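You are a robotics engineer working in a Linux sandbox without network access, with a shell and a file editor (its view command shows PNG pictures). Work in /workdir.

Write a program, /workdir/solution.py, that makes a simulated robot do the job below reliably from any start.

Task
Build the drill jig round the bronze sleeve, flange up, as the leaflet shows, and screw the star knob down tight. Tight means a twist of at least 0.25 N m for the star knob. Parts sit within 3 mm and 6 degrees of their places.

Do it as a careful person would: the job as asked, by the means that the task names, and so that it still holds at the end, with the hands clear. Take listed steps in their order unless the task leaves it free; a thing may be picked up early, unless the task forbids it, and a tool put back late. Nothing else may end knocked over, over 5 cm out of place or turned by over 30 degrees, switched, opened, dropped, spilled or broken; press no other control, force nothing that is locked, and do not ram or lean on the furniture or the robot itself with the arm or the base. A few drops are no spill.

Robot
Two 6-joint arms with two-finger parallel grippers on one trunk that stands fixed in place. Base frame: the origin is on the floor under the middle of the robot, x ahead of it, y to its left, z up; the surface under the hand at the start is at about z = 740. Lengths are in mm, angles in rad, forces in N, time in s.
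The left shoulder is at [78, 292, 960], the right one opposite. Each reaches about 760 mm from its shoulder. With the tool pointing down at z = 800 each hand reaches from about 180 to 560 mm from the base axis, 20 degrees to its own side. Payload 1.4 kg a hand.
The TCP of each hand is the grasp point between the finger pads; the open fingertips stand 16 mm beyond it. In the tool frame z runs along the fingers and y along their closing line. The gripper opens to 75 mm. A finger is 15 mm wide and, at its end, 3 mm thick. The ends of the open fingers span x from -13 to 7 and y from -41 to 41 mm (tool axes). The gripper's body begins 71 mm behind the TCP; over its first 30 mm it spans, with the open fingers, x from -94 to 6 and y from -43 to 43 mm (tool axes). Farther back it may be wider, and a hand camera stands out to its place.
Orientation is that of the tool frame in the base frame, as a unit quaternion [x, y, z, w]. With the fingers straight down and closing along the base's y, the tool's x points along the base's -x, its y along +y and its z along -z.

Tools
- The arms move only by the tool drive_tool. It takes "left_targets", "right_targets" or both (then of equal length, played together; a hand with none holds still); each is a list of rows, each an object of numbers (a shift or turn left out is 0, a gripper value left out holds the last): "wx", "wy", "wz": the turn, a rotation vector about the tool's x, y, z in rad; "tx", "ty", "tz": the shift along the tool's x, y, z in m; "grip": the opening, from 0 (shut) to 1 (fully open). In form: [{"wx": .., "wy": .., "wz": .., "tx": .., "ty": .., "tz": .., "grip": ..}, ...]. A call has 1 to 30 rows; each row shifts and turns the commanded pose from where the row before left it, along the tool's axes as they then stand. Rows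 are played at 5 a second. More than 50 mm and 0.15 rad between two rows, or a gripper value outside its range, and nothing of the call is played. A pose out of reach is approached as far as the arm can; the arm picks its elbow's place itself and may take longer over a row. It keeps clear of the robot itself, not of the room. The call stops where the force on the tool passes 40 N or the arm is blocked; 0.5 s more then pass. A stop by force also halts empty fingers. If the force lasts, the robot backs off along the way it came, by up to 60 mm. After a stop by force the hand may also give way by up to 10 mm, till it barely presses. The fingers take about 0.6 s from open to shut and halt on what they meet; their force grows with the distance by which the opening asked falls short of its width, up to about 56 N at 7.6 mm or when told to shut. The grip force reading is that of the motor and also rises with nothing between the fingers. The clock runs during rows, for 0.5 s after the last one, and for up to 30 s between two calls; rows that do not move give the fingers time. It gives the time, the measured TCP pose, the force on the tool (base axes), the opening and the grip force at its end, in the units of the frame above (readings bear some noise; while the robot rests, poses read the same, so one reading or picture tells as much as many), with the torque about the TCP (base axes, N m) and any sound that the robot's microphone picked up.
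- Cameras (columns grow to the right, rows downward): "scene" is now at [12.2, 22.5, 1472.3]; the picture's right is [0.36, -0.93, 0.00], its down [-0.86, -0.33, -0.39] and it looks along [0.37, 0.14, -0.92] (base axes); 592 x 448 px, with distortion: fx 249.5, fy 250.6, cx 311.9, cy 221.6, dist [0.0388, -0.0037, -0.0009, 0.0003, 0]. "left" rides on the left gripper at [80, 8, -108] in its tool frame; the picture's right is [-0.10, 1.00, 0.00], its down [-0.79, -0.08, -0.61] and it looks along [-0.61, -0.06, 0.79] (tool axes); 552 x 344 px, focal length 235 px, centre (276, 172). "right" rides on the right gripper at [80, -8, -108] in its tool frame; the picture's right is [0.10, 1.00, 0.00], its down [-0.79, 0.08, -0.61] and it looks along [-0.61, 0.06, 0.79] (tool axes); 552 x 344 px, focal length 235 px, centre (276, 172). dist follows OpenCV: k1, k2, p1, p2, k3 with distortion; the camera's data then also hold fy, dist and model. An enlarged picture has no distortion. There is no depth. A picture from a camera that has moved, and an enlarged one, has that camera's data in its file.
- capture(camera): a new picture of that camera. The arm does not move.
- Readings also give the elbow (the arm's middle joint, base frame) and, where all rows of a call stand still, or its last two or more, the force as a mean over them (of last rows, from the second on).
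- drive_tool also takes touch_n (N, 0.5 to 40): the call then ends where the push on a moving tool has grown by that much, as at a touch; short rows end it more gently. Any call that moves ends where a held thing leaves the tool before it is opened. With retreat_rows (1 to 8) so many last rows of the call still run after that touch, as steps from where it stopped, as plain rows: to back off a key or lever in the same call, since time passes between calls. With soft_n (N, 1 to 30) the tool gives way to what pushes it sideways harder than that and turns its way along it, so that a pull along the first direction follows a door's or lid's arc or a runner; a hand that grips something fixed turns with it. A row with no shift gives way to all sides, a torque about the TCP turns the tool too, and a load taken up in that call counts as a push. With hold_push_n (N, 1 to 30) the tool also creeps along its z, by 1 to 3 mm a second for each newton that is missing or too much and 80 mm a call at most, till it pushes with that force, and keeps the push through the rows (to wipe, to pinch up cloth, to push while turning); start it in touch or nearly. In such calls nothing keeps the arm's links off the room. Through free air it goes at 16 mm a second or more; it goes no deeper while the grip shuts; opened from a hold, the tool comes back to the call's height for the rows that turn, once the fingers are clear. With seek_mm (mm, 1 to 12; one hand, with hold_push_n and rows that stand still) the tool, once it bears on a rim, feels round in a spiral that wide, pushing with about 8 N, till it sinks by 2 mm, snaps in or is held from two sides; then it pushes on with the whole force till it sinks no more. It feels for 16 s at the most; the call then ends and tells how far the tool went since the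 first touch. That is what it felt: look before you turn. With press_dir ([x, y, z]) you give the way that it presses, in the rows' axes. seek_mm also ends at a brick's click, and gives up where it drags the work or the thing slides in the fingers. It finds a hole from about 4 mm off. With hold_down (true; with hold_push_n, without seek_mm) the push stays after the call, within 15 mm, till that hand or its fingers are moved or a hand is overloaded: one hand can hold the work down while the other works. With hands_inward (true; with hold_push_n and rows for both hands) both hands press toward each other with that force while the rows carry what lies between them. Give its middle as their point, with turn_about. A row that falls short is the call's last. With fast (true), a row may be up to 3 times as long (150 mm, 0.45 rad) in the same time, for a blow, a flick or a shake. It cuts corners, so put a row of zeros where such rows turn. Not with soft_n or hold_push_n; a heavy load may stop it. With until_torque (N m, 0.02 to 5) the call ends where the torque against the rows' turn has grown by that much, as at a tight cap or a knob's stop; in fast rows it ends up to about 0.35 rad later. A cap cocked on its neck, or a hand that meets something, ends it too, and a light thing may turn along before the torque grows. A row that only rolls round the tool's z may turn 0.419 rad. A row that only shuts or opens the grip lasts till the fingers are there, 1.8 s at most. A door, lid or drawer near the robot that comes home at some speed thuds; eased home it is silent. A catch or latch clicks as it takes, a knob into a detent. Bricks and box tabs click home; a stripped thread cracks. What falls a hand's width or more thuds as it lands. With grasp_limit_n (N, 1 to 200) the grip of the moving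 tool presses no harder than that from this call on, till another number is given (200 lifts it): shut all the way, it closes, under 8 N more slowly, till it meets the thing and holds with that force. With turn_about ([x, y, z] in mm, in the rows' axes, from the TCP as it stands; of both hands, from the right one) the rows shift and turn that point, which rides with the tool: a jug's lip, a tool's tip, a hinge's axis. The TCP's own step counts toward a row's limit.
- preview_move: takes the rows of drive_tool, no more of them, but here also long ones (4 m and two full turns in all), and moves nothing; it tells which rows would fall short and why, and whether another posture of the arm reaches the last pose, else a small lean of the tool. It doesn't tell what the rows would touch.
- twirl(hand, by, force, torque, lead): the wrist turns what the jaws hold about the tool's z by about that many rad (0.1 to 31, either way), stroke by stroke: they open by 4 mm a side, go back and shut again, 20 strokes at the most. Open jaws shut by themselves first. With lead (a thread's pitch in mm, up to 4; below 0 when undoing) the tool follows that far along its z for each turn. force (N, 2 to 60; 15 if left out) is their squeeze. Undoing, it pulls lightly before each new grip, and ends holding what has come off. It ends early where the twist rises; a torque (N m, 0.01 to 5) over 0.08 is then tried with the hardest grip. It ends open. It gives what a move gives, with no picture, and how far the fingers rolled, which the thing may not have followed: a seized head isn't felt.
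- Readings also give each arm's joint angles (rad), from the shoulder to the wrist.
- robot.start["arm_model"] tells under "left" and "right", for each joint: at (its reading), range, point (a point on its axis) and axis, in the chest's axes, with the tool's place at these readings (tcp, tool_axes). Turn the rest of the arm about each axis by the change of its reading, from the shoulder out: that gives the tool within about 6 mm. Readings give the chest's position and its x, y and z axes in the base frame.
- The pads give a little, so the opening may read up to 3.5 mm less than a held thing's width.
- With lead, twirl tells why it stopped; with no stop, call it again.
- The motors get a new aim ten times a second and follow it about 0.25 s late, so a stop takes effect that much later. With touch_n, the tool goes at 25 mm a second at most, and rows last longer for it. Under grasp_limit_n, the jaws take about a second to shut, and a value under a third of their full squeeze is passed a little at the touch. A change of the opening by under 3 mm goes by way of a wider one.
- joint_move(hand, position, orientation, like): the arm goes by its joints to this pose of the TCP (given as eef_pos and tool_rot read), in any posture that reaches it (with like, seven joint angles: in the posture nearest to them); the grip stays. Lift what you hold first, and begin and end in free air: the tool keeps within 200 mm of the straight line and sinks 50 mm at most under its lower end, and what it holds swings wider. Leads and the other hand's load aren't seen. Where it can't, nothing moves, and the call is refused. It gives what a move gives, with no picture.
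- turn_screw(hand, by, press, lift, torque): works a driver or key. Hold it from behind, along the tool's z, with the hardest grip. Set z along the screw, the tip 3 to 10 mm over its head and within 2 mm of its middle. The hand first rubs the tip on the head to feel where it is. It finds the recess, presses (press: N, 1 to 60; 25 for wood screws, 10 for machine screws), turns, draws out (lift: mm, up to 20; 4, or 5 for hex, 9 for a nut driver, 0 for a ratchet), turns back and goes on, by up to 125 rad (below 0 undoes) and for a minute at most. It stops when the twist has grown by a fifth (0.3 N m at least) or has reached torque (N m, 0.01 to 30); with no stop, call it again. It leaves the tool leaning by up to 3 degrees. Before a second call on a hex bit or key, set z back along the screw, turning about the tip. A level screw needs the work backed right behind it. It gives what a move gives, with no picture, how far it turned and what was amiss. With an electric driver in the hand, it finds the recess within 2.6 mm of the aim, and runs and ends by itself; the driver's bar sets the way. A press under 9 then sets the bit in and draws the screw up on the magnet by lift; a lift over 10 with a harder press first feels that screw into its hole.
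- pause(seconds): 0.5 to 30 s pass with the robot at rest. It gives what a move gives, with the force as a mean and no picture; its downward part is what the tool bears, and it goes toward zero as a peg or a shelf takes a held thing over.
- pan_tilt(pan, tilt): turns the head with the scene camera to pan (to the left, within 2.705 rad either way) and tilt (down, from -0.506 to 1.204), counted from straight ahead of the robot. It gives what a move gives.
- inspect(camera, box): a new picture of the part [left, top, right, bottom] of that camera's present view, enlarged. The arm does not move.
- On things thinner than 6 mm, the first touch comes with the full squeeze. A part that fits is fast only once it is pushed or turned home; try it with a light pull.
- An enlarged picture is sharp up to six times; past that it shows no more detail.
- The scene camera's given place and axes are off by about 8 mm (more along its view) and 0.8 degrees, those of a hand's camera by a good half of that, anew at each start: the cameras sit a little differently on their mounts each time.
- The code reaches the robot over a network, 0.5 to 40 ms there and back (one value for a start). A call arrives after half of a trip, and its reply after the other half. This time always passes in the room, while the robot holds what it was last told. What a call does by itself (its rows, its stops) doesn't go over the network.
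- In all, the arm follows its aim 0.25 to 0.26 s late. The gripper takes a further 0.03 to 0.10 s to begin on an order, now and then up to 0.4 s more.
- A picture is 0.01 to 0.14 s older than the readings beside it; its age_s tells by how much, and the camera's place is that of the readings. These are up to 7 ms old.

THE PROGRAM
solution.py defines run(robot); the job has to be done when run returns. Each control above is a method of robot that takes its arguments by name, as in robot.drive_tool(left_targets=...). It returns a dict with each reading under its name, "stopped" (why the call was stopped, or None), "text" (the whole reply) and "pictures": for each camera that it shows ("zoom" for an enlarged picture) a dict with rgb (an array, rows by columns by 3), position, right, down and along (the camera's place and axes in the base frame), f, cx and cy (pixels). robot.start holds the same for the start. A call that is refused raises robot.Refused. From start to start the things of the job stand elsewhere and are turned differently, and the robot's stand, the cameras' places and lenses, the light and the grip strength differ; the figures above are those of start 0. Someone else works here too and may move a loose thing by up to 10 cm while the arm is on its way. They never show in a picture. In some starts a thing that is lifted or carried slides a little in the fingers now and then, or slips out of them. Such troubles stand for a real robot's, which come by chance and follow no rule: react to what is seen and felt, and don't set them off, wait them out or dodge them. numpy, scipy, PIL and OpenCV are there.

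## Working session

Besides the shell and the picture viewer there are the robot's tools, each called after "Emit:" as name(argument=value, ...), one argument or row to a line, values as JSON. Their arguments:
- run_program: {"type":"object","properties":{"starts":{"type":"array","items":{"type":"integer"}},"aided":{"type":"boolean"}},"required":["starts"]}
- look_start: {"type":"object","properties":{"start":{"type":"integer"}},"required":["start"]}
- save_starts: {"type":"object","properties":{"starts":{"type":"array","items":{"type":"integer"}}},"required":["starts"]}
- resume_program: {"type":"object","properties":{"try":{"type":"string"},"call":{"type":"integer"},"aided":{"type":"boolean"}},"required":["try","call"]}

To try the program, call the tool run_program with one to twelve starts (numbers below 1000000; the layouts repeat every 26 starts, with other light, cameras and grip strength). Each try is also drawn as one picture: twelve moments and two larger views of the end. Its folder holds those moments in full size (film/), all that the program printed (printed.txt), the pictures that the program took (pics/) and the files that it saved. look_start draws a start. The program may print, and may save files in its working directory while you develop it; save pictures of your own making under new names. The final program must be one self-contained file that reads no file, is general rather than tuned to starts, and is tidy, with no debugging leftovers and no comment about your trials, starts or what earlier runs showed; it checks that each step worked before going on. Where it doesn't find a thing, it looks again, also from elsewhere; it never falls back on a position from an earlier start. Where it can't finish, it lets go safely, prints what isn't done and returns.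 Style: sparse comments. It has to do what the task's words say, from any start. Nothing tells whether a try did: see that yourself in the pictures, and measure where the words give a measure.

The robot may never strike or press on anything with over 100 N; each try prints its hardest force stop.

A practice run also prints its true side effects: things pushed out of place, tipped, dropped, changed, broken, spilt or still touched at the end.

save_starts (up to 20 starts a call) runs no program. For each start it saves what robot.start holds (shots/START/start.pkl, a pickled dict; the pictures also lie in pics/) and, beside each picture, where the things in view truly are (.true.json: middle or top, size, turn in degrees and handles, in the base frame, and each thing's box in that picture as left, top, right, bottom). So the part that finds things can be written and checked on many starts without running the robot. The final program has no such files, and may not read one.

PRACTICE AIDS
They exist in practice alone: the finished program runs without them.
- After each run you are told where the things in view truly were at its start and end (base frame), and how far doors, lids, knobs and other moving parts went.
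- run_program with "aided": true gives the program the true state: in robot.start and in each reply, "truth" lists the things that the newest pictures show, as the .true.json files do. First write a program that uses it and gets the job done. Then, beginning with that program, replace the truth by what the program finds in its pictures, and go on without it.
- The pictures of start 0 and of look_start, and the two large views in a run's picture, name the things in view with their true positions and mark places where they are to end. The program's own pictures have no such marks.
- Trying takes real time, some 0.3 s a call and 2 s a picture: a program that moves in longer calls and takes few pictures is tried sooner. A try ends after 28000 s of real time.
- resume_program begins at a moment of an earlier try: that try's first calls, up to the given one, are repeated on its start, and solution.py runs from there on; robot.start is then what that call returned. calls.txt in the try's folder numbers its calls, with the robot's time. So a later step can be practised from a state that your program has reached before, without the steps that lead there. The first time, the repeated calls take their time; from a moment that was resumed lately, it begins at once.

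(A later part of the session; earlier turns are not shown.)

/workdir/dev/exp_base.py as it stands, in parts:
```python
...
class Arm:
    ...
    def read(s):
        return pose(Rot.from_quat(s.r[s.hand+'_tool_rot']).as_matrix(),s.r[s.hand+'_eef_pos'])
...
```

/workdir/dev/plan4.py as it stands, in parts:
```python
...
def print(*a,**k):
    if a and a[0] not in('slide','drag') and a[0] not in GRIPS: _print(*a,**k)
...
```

```bash
cd /workdir/dev; sed -n 361,700p job.py; cat dbg.py hook.py
```

```text
                self.approach()
            far = self.part()[2, 3] > entry + 25
            if entry == STUD_TOP and self.aside():
                self.hover(entry + 9, 30 * self.aside(), 3.0, attempt > 0)
            elif far:
                arm.ease(self.tool(entry + 10), 4.0, force=self.weight * UP)
            if not self.hover(entry + 4.5, 0, within, attempt > 0 or far) or self.swung():
                continue
            aim, pecks = PECKS[pecks] - [1.2 * np.clip(self.load.lean(), -0.3, 0.7), 0], pecks + 1
            arm.settle(self.tool(entry - 1, *aim), self.load.grasp[:3, 3], 0.8 * within, 2.5, first=1.2)
            arm.ease(self.tool(entry - 3.5, *aim), 0.9)
            arm.ease(self.tool(entry - 6, *aim), 0.9, force=(self.weight - 2.5 - 0.5 * pecks) * UP)
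            print("  pushed", self.part()[:3, 3] - entry * UP, arm.reply[arm.hand + "_contact_force"], aim)  #D
            if not self.entered(entry):
                self.look(True)
            if self.entered(entry):
                return
            arm.ease(self.tool(entry + 7, *aim), force=self.weight * UP)
        raise Setback(f"the {self.step.kind} does not go in")

    def finish(self):
        """From wherever over its seat the part is held."""
        for entry in self.step.entries:
            if self.part()[2, 3] > entry - 4.5:
                self.enter(entry)
        if self.step.kind == "knob":
            self.screw()
        else:
            self.seat()

    def height_seen(self, heights):
        """The height over the fixture's foot and the yaw of the part, let go of; None if it is not there."""
        pic = self.view_fixture((self.thing.shape, self.place(heights[0]), 2.0))
        covers = self.job.covers(pic, self.arm)
        covers = [(shape, T, -0.3 if shape is self.fixture.shape else margin) for shape, T, margin in covers]
        spread = [0.4, 0.4, 5, 0.004, 0.004, 0.1 if self.step.kind == "knob" else 0.004]
        turns = SWIVELS["knob"] if self.step.kind == "knob" else (0,)
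        fit = max((fit_shape(pic, self.thing.shape, self.place(h) @ pose(rz(a)), spread, covers, 6)
                   for h in heights for a in turns), key=lambda f: f.support)
        keep("seat", pic, self.thing.shape, fit.T, covers)  #D
        D = inv(self.place(0)) @ fit.T
        print("  seen %.2f" % fit.support, fit.seen, D[:3, 3] - self.step.seat * UP)  #D
        return (D[2, 3], yaw_of(D)) if fit.support > (0.4 if len(heights) < 3 else 0.55) else None

    def released_at(self):
        seen = self.height_seen([self.part()[2, 3], self.step.seat])
        if seen is None:
            raise Setback(f"the {self.step.kind} is not seen in its place")
        return seen

    def take_again(self, z, spin):
        self.yaw += wrap(spin, self.thing.period or 1e-3)
        self.arm.settle(self.tool(z), PINCH, 1.0, 1.5, first=1.2)
        self.arm.grip(self.thing.gape(8))
        self.arm.grip(0)
        self.arm.load = self.load
        self.job.check_hold(self.arm)

    def resume(self):
        """Finish with a part that may have been left on its pin or in its hole; tells whether it was there."""
        arm, step = self.arm, self.step
        self.thing.T, self.fixture.doubt, arm.opening = self.place(step.seat), max(self.fixture.doubt, 6.0), 75
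        self.job.travel(arm, self.tool(look_height(step) + 15))
        seen = self.height_seen(np.r_[np.arange(step.seat, step.entries[0], 4), step.entries[0]])
        if seen is None:
            return False
        if step.kind == "knob" or seen[0] > step.seat + 2:
            arm.opening = self.thing.gape(16)
            arm.ease(self.tool(seen[0] + 9), 4.0)
            self.take_again(*seen)
            self.finish()
        return True

    def seat(self):
        """Push the part home and let go of it."""
        arm, seat = self.arm, self.step.seat
        arm.ease(self.tool(seat + 4), 3.0, force=self.weight * UP)
        for push in (2, 7, 14):
            arm.ease(self.tool(seat - 2), 1.5, 1.2 + push / 20, force=-push * UP)
            print("  seat push", push, self.part()[:3, 3] - seat * UP)  #D
            if self.part()[2, 3] > seat + 4 and self.look(True)[2, 3] > seat + 4:
                continue
            felt = self.part()[2, 3]
            self.job.let_go(arm, self.thing)
            seen = self.released_at()[0]
            if min(seen, (seen + felt) / 2) < seat + 2:
                return
            arm.grip(0)
            arm.load = self.load
        raise Setback(f"the {self.step.kind} sticks")

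    def stroke_range(self, z):
        """The yaws between which the hand can turn the knob."""
        others, ends = self.job.nearby(self.fixture.T[:3, 3], self.fixture), []
        for sense in (-1, 1):
            for a in sense * np.arange(0, 4.5, 0.06):
                T = self.load.tool(self.place(z) @ pose(rz(a)))
                if self.arm.solve(T, 0.15) is None or clearance(T, 75, others) < 15:
                    break
            ends.append(self.yaw + a - 0.06 * sense)
        return ends

    def turning(self, z, end, pace):
        """The joints' way round the stud from the present yaw to end."""
        turns = np.linspace(0, end - self.yaw, 2 + int(abs(end - self.yaw) / pace))[1:]
        return [self.arm.nearest(self.load.tool(self.place(z) @ pose(rz(a)))) for a in turns]

    def twist(self):
        """The torque in N m with which the soft wrist, lagging behind its order, turns the knob clockwise."""
        arm = self.arm
        order = fk(arm.hand, ik(arm.hand, arm.order, True) - arm.trim)
        return -rotvec(order[:3, :3] @ arm.read_pose()[:3, :3].T)[2] * STIFFNESS[5] / 1000

    def torque(self):
        """The clockwise torque on the knob as the motors tell it, their friction included."""
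        return self.arm.reply[self.arm.hand + "_torque"][2]

    def turn(self, z, end):
        """Turn the held knob clockwise to the yaw end; tells whether it came tight on the way."""
        arm, near, firm = self.arm, False, self.yaw
        while self.yaw > end + 0.12:
            if near:
                arm.play(self.turning(z, self.yaw - 0.075 - 0.1 * min(self.torque(), 0.5), 0.2) * 4, force=-1 * UP)
            else:
                near = not arm.play(self.turning(z, end, 0.06)[:15], force=-3 * UP, until_torque=0.2)
            self.job.check_hold(arm)
            self.yaw += wrap(yaw_of(self.part()))
            print("  turn", near, "%.2f" % self.twist(), "%.3f" % self.yaw, self.part()[:3, 3], arm.reply[arm.hand + "_torque"], arm.width())  #D
            least = min(self.torque(), self.twist())
            firm = firm if least > 0.42 else self.yaw
            if least > TIGHT or firm - self.yaw > 0.5:
                return True
            near = self.torque() > 0.2 or (near and arm.reply["stopped"] is not None)
        return False

    def screw(self):
        """Turn the knob down stroke by stroke till it is tight."""
        arm, knob = self.arm, self.thing
        z, self.load.threaded = self.part()[2, 3], True
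        low, high = self.stroke_range(z)
        print("  strokes", low, self.yaw, high)  #D
        for _ in range(40):
            tight = self.turn(z, low)
            self.job.let_go(arm, knob)
            arm.grip(75)
            self.load.grasp = grasp_for(knob, 0.0)
            if not tight:
                back = self.yaw + knob.period * int((high - self.yaw) / knob.period)
                arm.play(self.turning(z, back, 0.12))
                self.yaw = back
                arm.settle(self.tool(z), PINCH, 1.5, 2.0, first=1.3)
            z, spin = self.released_at()
            if tight and z > self.step.seat + 2.5:
                raise Setback("the knob binds before it is down")
            if tight:
                return
            self.take_again(z, spin)
        raise Setback("the knob does not come tight")


class Job(Handler):
    def carry(self, choose, things, may_drag=True):
        """Make the best move that choose(thing, arms) gives, weighed anew once the hand has seen the part."""
        moves = [choose(thing, self.arms) for thing in things]
        move = cheapest(m for m in moves if m and m.thing.lying()) or cheapest(moves)
        if may_drag and (move is None or (move.cost > 10 and move.thing.shape.height < 20)):
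            drag = cheapest(self.best_drag(thing) for thing in things)
            if drag:
                return self.bring_part(drag)
        if move is None:
            raise Setback(f"there is no way to move the {things[0].kind}")
        if not self.use(move.arm):
            return
        arm, thing = move.arm, move.thing
        self.trying = thing.kind, arm.hand, move.lean
        self.regard(arm, thing, holding(thing, self.best_pick(arm, thing, move.lean)))
        move = choose(thing, [arm])
        if not move:
            return
        print(thing.kind, arm.hand, "cost %.1f" % move.cost, np.degrees([move.lean, yaw_of(move.turn)]), move.spot is not None and (move.spot[:2, 3], move.spot[:3, 2]), "t", arm.reply["clock"])  #D
        self.trying, way = (thing.kind, arm.hand, move.lean), self.best_pick(arm, thing, move.lean)
        if not self.close_in(arm, thing, way):
            return
        self.pending = False
        self.lift(arm, thing, way)
        if move.spot is None:
            fitting = Fitting(self, arm, arm.load, STEPS[self.done], self.jig, move.turn, grasp_for(thing, move.lean))
            fitting.approach()
            self.pending = True
            fitting.finish()
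            self.mark_fitted(arm)
        else:
            self.put_down(arm, move.spot)
        self.trying = None

    def clear_of_jig(self, arm):
        self.withdraw(arm, max(self.jig.T[2, 3] + STUD_TOP + 35 - arm.target()[2, 3], 40))

    def mark_fitted(self, arm):
        step = STEPS[self.done]
        self.done, self.pending = self.done + 1, False
        self.jig.shape = built(self.done)
        if step.kind in ("sleeve", "plate"):
            self.jig.width, tips, self.jig.period = GRIPS[step.kind]
            self.jig.tips = step.seat + tips
        self.clear_of_jig(arm)

    def clear(self, area, blockers):
        self.carry(lambda thing, arms: self.best_clearing(thing, arms, area), blockers, False)

    def bring_part(self, drag):
        print("drag", drag.thing.kind, drag.arm.hand, "cost %.1f" % drag.cost, drag.shift, drag.axes[:, 2], [t.kind for t in drag.blockers])  #D
        if drag.blockers:
            self.clear(swept(drag.thing, drag.shift), drag.blockers)
        elif self.use(drag.arm):
            self.drag(drag.arm, drag.thing, drag.axes, drag.shift)
            self.survey()

    def bring_jig(self):
        """Slide the jig to where the arms can work on it, after clearing its way."""
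        plan = self.best_slide()
        if plan is None:
            self.anchored = True
            return
        shift, way, blockers = plan
        print("slide", shift, way.arm.hand, np.degrees([way.lean, yaw_of(way.turn)]), [t.kind for t in blockers])  #D
        if blockers:
            self.clear(swept(self.jig, shift), blockers)
        elif self.use(way.arm):
            self.regard(way.arm, self.jig, holding(self.jig, way))
            if self.close_in(way.arm, self.jig, way):
                self.slide(way.arm, way, shift)

    def advance(self):
        if self.trying:
            self.grudges[self.trying], self.trying = self.grudges[self.trying] + 1.5, None
        step = STEPS[self.done]
        if step.kind in self.missing():
            self.hunt(step.kind)
        if not self.anchored and not self.jig_in_reach():
            return self.bring_jig()
        self.carry(lambda thing, arms: self.best_move(step, thing, arms), self.of_kind(step.kind))

    def resume(self):
        """See whether the part that was being fitted has stayed on the jig, and if so finish with it."""
        step = STEPS[self.done]
        thing, things = Thing(step.kind, np.eye(4)), self.things
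        self.things = [t for t in things if t.kind != step.kind or np.hypot(*(t.middle() - self.jig.middle())[:2]) > 130]
        way = cheapest(self.ways_to_fit(thing, step))
        if way is not None:
            self.use(way.arm)
            grasp = grasp_for(thing, way.lean)
            if Fitting(self, way.arm, Load(thing, grasp), step, self.jig, way.turn, grasp).resume():
                self.mark_fitted(way.arm)
                return self.survey()
        self.things = things

    def stow(self, arm):
        """Put the held part back on the table, or a pillar in its holder."""
        load, thing = arm.load, arm.load.thing
        thing.T, load.stowings = arm.pose() @ load.grasp, load.stowings + 1
        if self.pending or load.stowings > 1:
            self.pending = False
            rise = max(self.jig.T[2, 3] + STUD_TOP + 12 - thing.T[2, 3], 5)
            arm.ease(shifted(arm.pose(), rise * UP), 3.0, force=WEIGHTS[thing.kind] * UP)
        steps = [Step("pillar", x, 6, (20,)) for x in HOLDER_X if thing.kind == "pillar" and load.stowings == 1]
        best = cheapest((*self.best_fit(arm, thing, load.grasp, step, holder), step, holder)
                        for holder in self.of_kind("holder") for step in steps)
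        if best is None:
            return self.put_down(arm)
        fitting = Fitting(self, arm, load, best[2], best[3], best[1], load.grasp)
        fitting.approach()
        fitting.finish()
        self.withdraw(arm, 55)

    def empty_hands(self):
        for arm in self.arms:
            load, arm.load = arm.load, None
            if load:
                arm.play([arm.aim] * 5)
            if load and arm.width() > load.thing.width - 6:
                arm.load = load
                if load.threaded:
                    self.let_go(arm, load.thing)
                else:
                    self.stow(arm)
            arm.force = np.zeros(3)
        if self.pending and self.busy.target()[2, 3] < TABLE + STUD_TOP + 60:
            self.busy.grip(min(GRIPS[STEPS[self.done].kind][0] + 9, 75))
            self.clear_of_jig(self.busy)

    def take_bearings(self):
        self.empty_hands()
        self.survey()
        if "base" in self.missing():
            self.hunt("base")
        if self.pending:
            self.resume()

    def attempt(self, action):
        """Tells whether the action went well."""
        try:
            action()
        except (Setback, self.robot.Refused) as trouble:
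            print("SETBACK", trouble, self.busy and self.busy.reply["clock"])  #D
            self.trouble = trouble
            for arm in self.arms if not isinstance(trouble, Setback) else ():
                arm.resync()
            return False
        finally:  #D
            flush()  #D
        return True

    def work(self):
        well, rounds = False, 0
        while self.done < len(STEPS) and rounds < PATIENCE:
            before = self.done
            well = self.attempt(self.advance if well else self.take_bearings)
            rounds = 0 if self.done > before else rounds + (1 if well else 2)
            if max(a.reply["clock"] for a in self.arms) > CAP: break  #D
        if self.done < len(STEPS):
            print(f"Not done ({self.trouble or 'no progress'}):", ", ".join(step.kind for step in STEPS[self.done:]))
        any(self.attempt(self.empty_hands) for _ in range(3))
        for arm in self.arms:
            self.attempt(lambda: self.park(arm))


def run(robot):
    Job(robot).work()


import pickle
np.set_printoptions(precision=2, suppress=True, linewidth=200)
KEPT, DRIFT, SETTLE, LOG = [], [], [], []
def keep(tag, pic, shape=None, T=None, covers=()):
    P = None
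    if shape is not None:
        P = pic.project(apply(T, visible_edges(pic, shape, T, covers, 4.0)[0]))
    KEPT.append(dict(tag=tag, jpg=cv2.imencode('.jpg', pic.rgb, [1, 97])[1], uv=P, place=pic.place, f=pic.f, centre=pic.centre, T=T, tool=getattr(pic, 'tool', None)))
def flush():
    pickle.dump((DRIFT, SETTLE), open('stat.pkl', 'wb'))
    pickle.dump(KEPT, open('kept.pkl', 'wb'))
KIND={'jig base':'base','rest ring':'ring','bronze sleeve':'sleeve','guide pillar':'pillar','bush plate':'plate','drill bush':'bush','clamping collar':'collar','star knob':'knob','pillar holder':'holder'}
def true_things(robot):
    r = robot.capture(camera='scene')
    return [Thing(KIND[t['name']], pose(rz(np.radians(t['yaw'])), [*t['centre'][:2], t['foot_top_z'][0]])) for t in r['truth'] if t['name'] in KIND]
def trace(a):
    e = a.read_joints() - ik(a.hand, a.order, True)
    head = a.reply['text'].split('clock')[0].strip()
    if np.abs(e).max() > 0.25 and not a.reply['stopped']: print('TRACE', a.reply['clock'], head[:400], 'order', ik(a.hand, a.order, True), 'read', a.read_joints(), a.reply[a.hand + '_joint angles'])

def show_stock(job, plan):
    print('STOCK', [(t.kind, *t.T[:2, 3].round().astype(int).tolist(), *([] if t.standing() else ['LYING'])) for t in job.things], 'missing', job.missing())
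    if len(SHOWN) and job.robot.start.get('truth'):
        print('TRUTH', [(KIND[t['name']], *np.round(t['centre']).astype(int).tolist(), round(t['yaw']), round(t['tilt'])) for t in job.robot.capture(camera='scene')['truth'] if t['name'] in KIND])
    img = plan.pic.rgb.copy()
    for t in job.things:
        for u, v in plan.pic.project(apply(t.T, visible_edges(plan.pic, t.shape, t.T, (), 6.0)[0])).astype(int):
            cv2.circle(img, (int(u), int(v)), 0, (255, 0, 255), -1)
    SHOWN.append(1)
    cv2.imwrite('stock%d.jpg' % len(SHOWN), img[..., ::-1])
SHOWN = []
CAP, PATIENCE = 3600, 24

class Quiet:
    """Debug prints go to log.txt; only the main lines are printed."""
    f = None
_print = print
def print(*a, **k):
    if Quiet.f is None: Quiet.f = open('log.txt', 'w')
    _print(*a, file=Quiet.f, flush=True)
    if str(a[0]).startswith(('SETBACK', 'Not done', 'Done')): _print(*a)


_lift = Handler.lift
def lift(self, arm, thing, way):
    if not hasattr(self, 'rng'):
        self.rng = np.random.default_rng(int(abs(self.robot.start['left_eef_pos'][0]) * 10 + abs(self.robot.start['right_eef_pos'][1]) * 1000))
        self.drops = list(self.rng.permutation(['sleeve', 'pillar', 'bush', 'collar', 'knob'])[:NDROPS])
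        print('Done: will drop', self.drops)
    _lift(self, arm, thing, way)
    if thing.kind in self.drops:
        self.drops.remove(thing.kind)
        T = arm.pose()
        d = unit((self.jig.T[:3, 3] - T[:3, 3]) * [1, 1, 0]) * (45 if thing.kind == 'pillar' else 10)
        for a in self.rng.permutation([0.7, -0.6]).tolist() + [0.4, -0.4, 0]:
            U = shifted(nudge(T, np.array([0, 0, 0, 0, a, 0.]), PINCH), d + UP * (8 if thing.kind == 'pillar' else -10))
            if arm.solve(U) is not None and clearance(U, 75, self.obstacles(), floor=TABLE) > 8:
                arm.straight(U, 8); break
        arm.settle(arm.target(), PINCH, 3, 4, first=1.0)
        load, arm.load = arm.load, None
        arm.grip(thing.gape(30)); arm.straight(shifted(arm.target(), 50 * UP), force=np.zeros(3)); arm.grip(0)
        arm.load = load
        self.check_hold(arm)
Handler.lift = lift
NDROPS = 3
```

```bash
cd /workdir/dev; cat kin.py vis.py parts.py arm.py see.py world.py plan.py job.py | grep -v '#D$' | awk 'length>120' | wc -l; python3 -m black --version; python3 -m pyflakes --version; python3 -m pycodestyle --version; python3 -m yapf --version; python3 -m autopep8 --version; python3 --version; ls /workdir /workdir/runs/032_start18 /workdir/shots | head -100
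```

```text
36
Python 3.13.15
/workdir:
dev
pics
runs
shots
solution.py
start0

/workdir/runs/032_start18:
calls.txt
film
film.png
kept.pkl
log.txt
pics
printed.txt
solution.py
stat.pkl
stock1.jpg
stock2.jpg
stock3.jpg

/workdir/shots:
0
1
10
104
105
106
107
108
109
11
110
111
112
113
114
115
116
12
2
27
3
4
5
52
53
54
55
56
57
58
59
6
60
61
62
63
64
7
78
79
8
80
81
82
83
84
85
86
87
88
89
9
90
python3.13: No module named black
python3.13: No module named pyflakes
python3.13: No module named pycodestyle
python3.13: No module named yapf
python3.13: No module named autopep8
```

```bash
cd /workdir/dev; for f in kin.py vis.py parts.py arm.py see.py world.py plan.py job.py; do awk -v f=$f 'length>120 && $0 !~ /#D$/ {print f":"NR": "length}' $f; done | tr '\n' ' '; cat sub.py
```

```text
vis.py:93: 122 vis.py:273: 126 vis.py:277: 127 parts.py:13: 122 parts.py:89: 122 see.py:12: 128 see.py:149: 134 see.py:150: 128 see.py:159: 123 see.py:175: 135 see.py:181: 140 see.py:183: 131 see.py:186: 124 see.py:211: 129 world.py:84: 132 world.py:169: 135 plan.py:81: 133 plan.py:116: 125 plan.py:176: 133 plan.py:187: 129 plan.py:188: 123 plan.py:218: 130 plan.py:236: 136 plan.py:241: 128 plan.py:243: 125 plan.py:256: 125 plan.py:257: 146 plan.py:275: 123 plan.py:291: 128 job.py:47: 129 job.py:48: 121 job.py:92: 125 job.py:187: 136 job.py:290: 126 job.py:293: 123 job.py:608: 121 def sub(path, pairs):
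    s=open(path).read()
    for a,b in pairs:
        assert s.count(a)==1,(path,s.count(a),a)
        s=s.replace(a,b)
    open(path,'w').write(s)
def cut(path,start,end,new):
    s=open(path).read(); a=s.index(start); b=s.index(end,a) if end else len(s)
    open(path,'w').write(s[:a]+new+s[b:])
```

View /workdir/runs/032_start18/film.png

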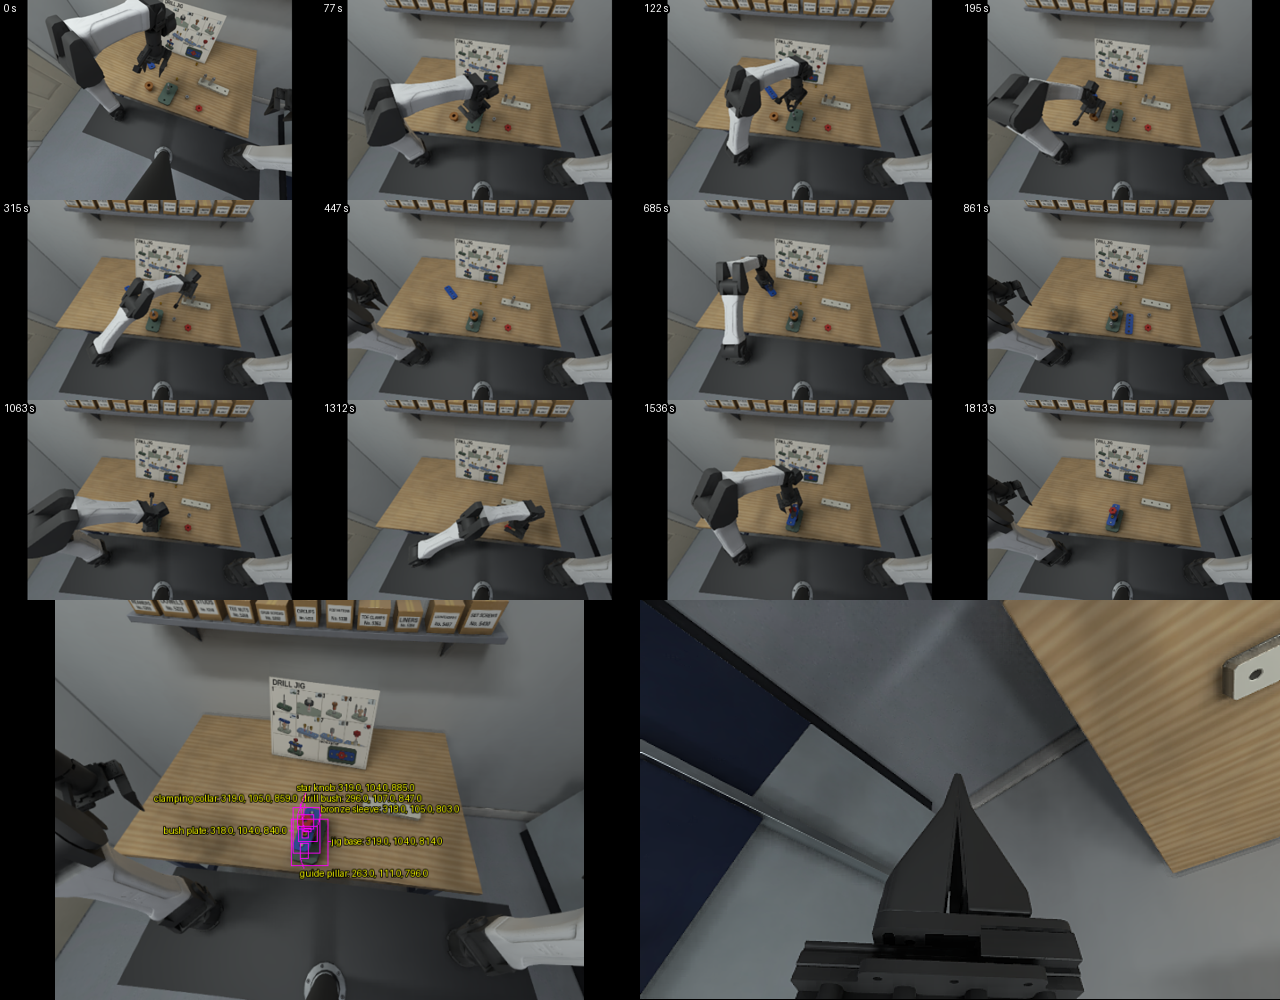

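```bash
cd /workdir/dev; cat > unused.py <<'E'
import ast,sys,re,collections
src=open(sys.argv[1]).read(); tree=ast.parse(src)
names=collections.Counter()
for n in ast.walk(tree):
    if isinstance(n,ast.Name) and isinstance(n.ctx,ast.Load): names[n.id]+=1
    if isinstance(n,ast.Attribute) and isinstance(n.ctx,ast.Load): names[n.attr]+=1
for n in ast.walk(tree):
    if isinstance(n,(ast.FunctionDef,ast.ClassDef)) and not names[n.name] and not n.name.startswith('__'): print('unused def',n.name)
    if isinstance(n,ast.Attribute) and isinstance(n.ctx,ast.Store) and not names[n.attr]: print('unused attr',n.attr)
    if isinstance(n,ast.alias) and not names[n.asname or n.name]: print('unused import',n.name)
for n in tree.body:
    if isinstance(n,ast.Assign):
        for t in ast.walk(n):
            if isinstance(t,ast.Name) and isinstance(t.ctx,ast.Store) and not names[t.id]: print('unused global',t.id)
for f in ast.walk(tree):
    if isinstance(f,ast.FunctionDef):
        loads={x.id for x in ast.walk(f) if isinstance(x,ast.Name) and isinstance(x.ctx,ast.Load)}
        for x in ast.walk(f):
            if isinstance(x,ast.Name) and isinstance(x.ctx,ast.Store) and x.id not in loads and x.id!='_': print('unused local',f.name,x.id)
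        for a in f.args.args:
            if a.arg not in loads and a.arg!='self': print('unused arg',f.name,a.arg)
import builtins
defined={n.name for n in ast.walk(tree) if isinstance(n,(ast.FunctionDef,ast.ClassDef))}|{n.id for n in ast.walk(tree) if isinstance(n,ast.Name) and isinstance(n.ctx,ast.Store)}|{n.arg for n in ast.walk(tree) if isinstance(n,ast.arg)}|{n.asname or n.name for n in ast.walk(tree) if isinstance(n,ast.alias)}|{n.name for n in ast.walk(tree) if isinstance(n,ast.ExceptHandler)}|set(dir(builtins))
for n in ast.walk(tree):
    if isinstance(n,ast.Name) and n.id not in defined: print('undefined',n.id,n.lineno)
print('lines',src.count('\n'),'long',[i+1 for i,l in enumerate(src.split('\n')) if len(l)>120])
E
cat kin.py vis.py parts.py arm.py see.py world.py plan.py job.py | grep -v '#D$' > /tmp/f.py; python3 unused.py /tmp/f.py; mkdir -p bak032; cp *.py bak032/
```

```text
unused def jacobian
unused def run
unused local calibrate attempt
lines 2141 long [205, 385, 389, 416, 492, 760, 897, 898, 907, 923, 929, 931, 934, 958, 1050, 1134, 1256, 1291, 1351, 1362, 1363, 1393, 1411, 1416, 1418, 1431, 1432, 1450, 1466, 1529, 1530, 1571, 1661, 1759, 1762, 2064]
```

```bash
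cd /workdir; ls -t pics | head -50; ls runs/001*/pics | head -30; ls runs/002*/pics | head
```

```text
a.png
b.png
000_left.json
000_left.png
000_right.json
000_right.png
000_scene.json
000_scene.png
002_scene.json
002_scene.png
003_zoom.json
003_zoom.pngls: cannot access 'runs/002*/pics': No such file or directory
```

```bash
cd /workdir; ls runs | head -20; for d in runs/001*; do echo $d; ls $d/pics | grep png | tr '\n' ' '; done | head -20
```

```text
001_start0
003_start0
004_start0
005_start0
006_start0
007_start0
008_start0
008_start1
008_start3
009_start0
009_start3
010_start0
010_start3
011_start1
011_start10
011_start11
011_start12
011_start2
011_start3
011_start4
runs/001_start0
000_left.png 000_right.png 000_scene.png 002_scene.png 003_zoom.png 
```

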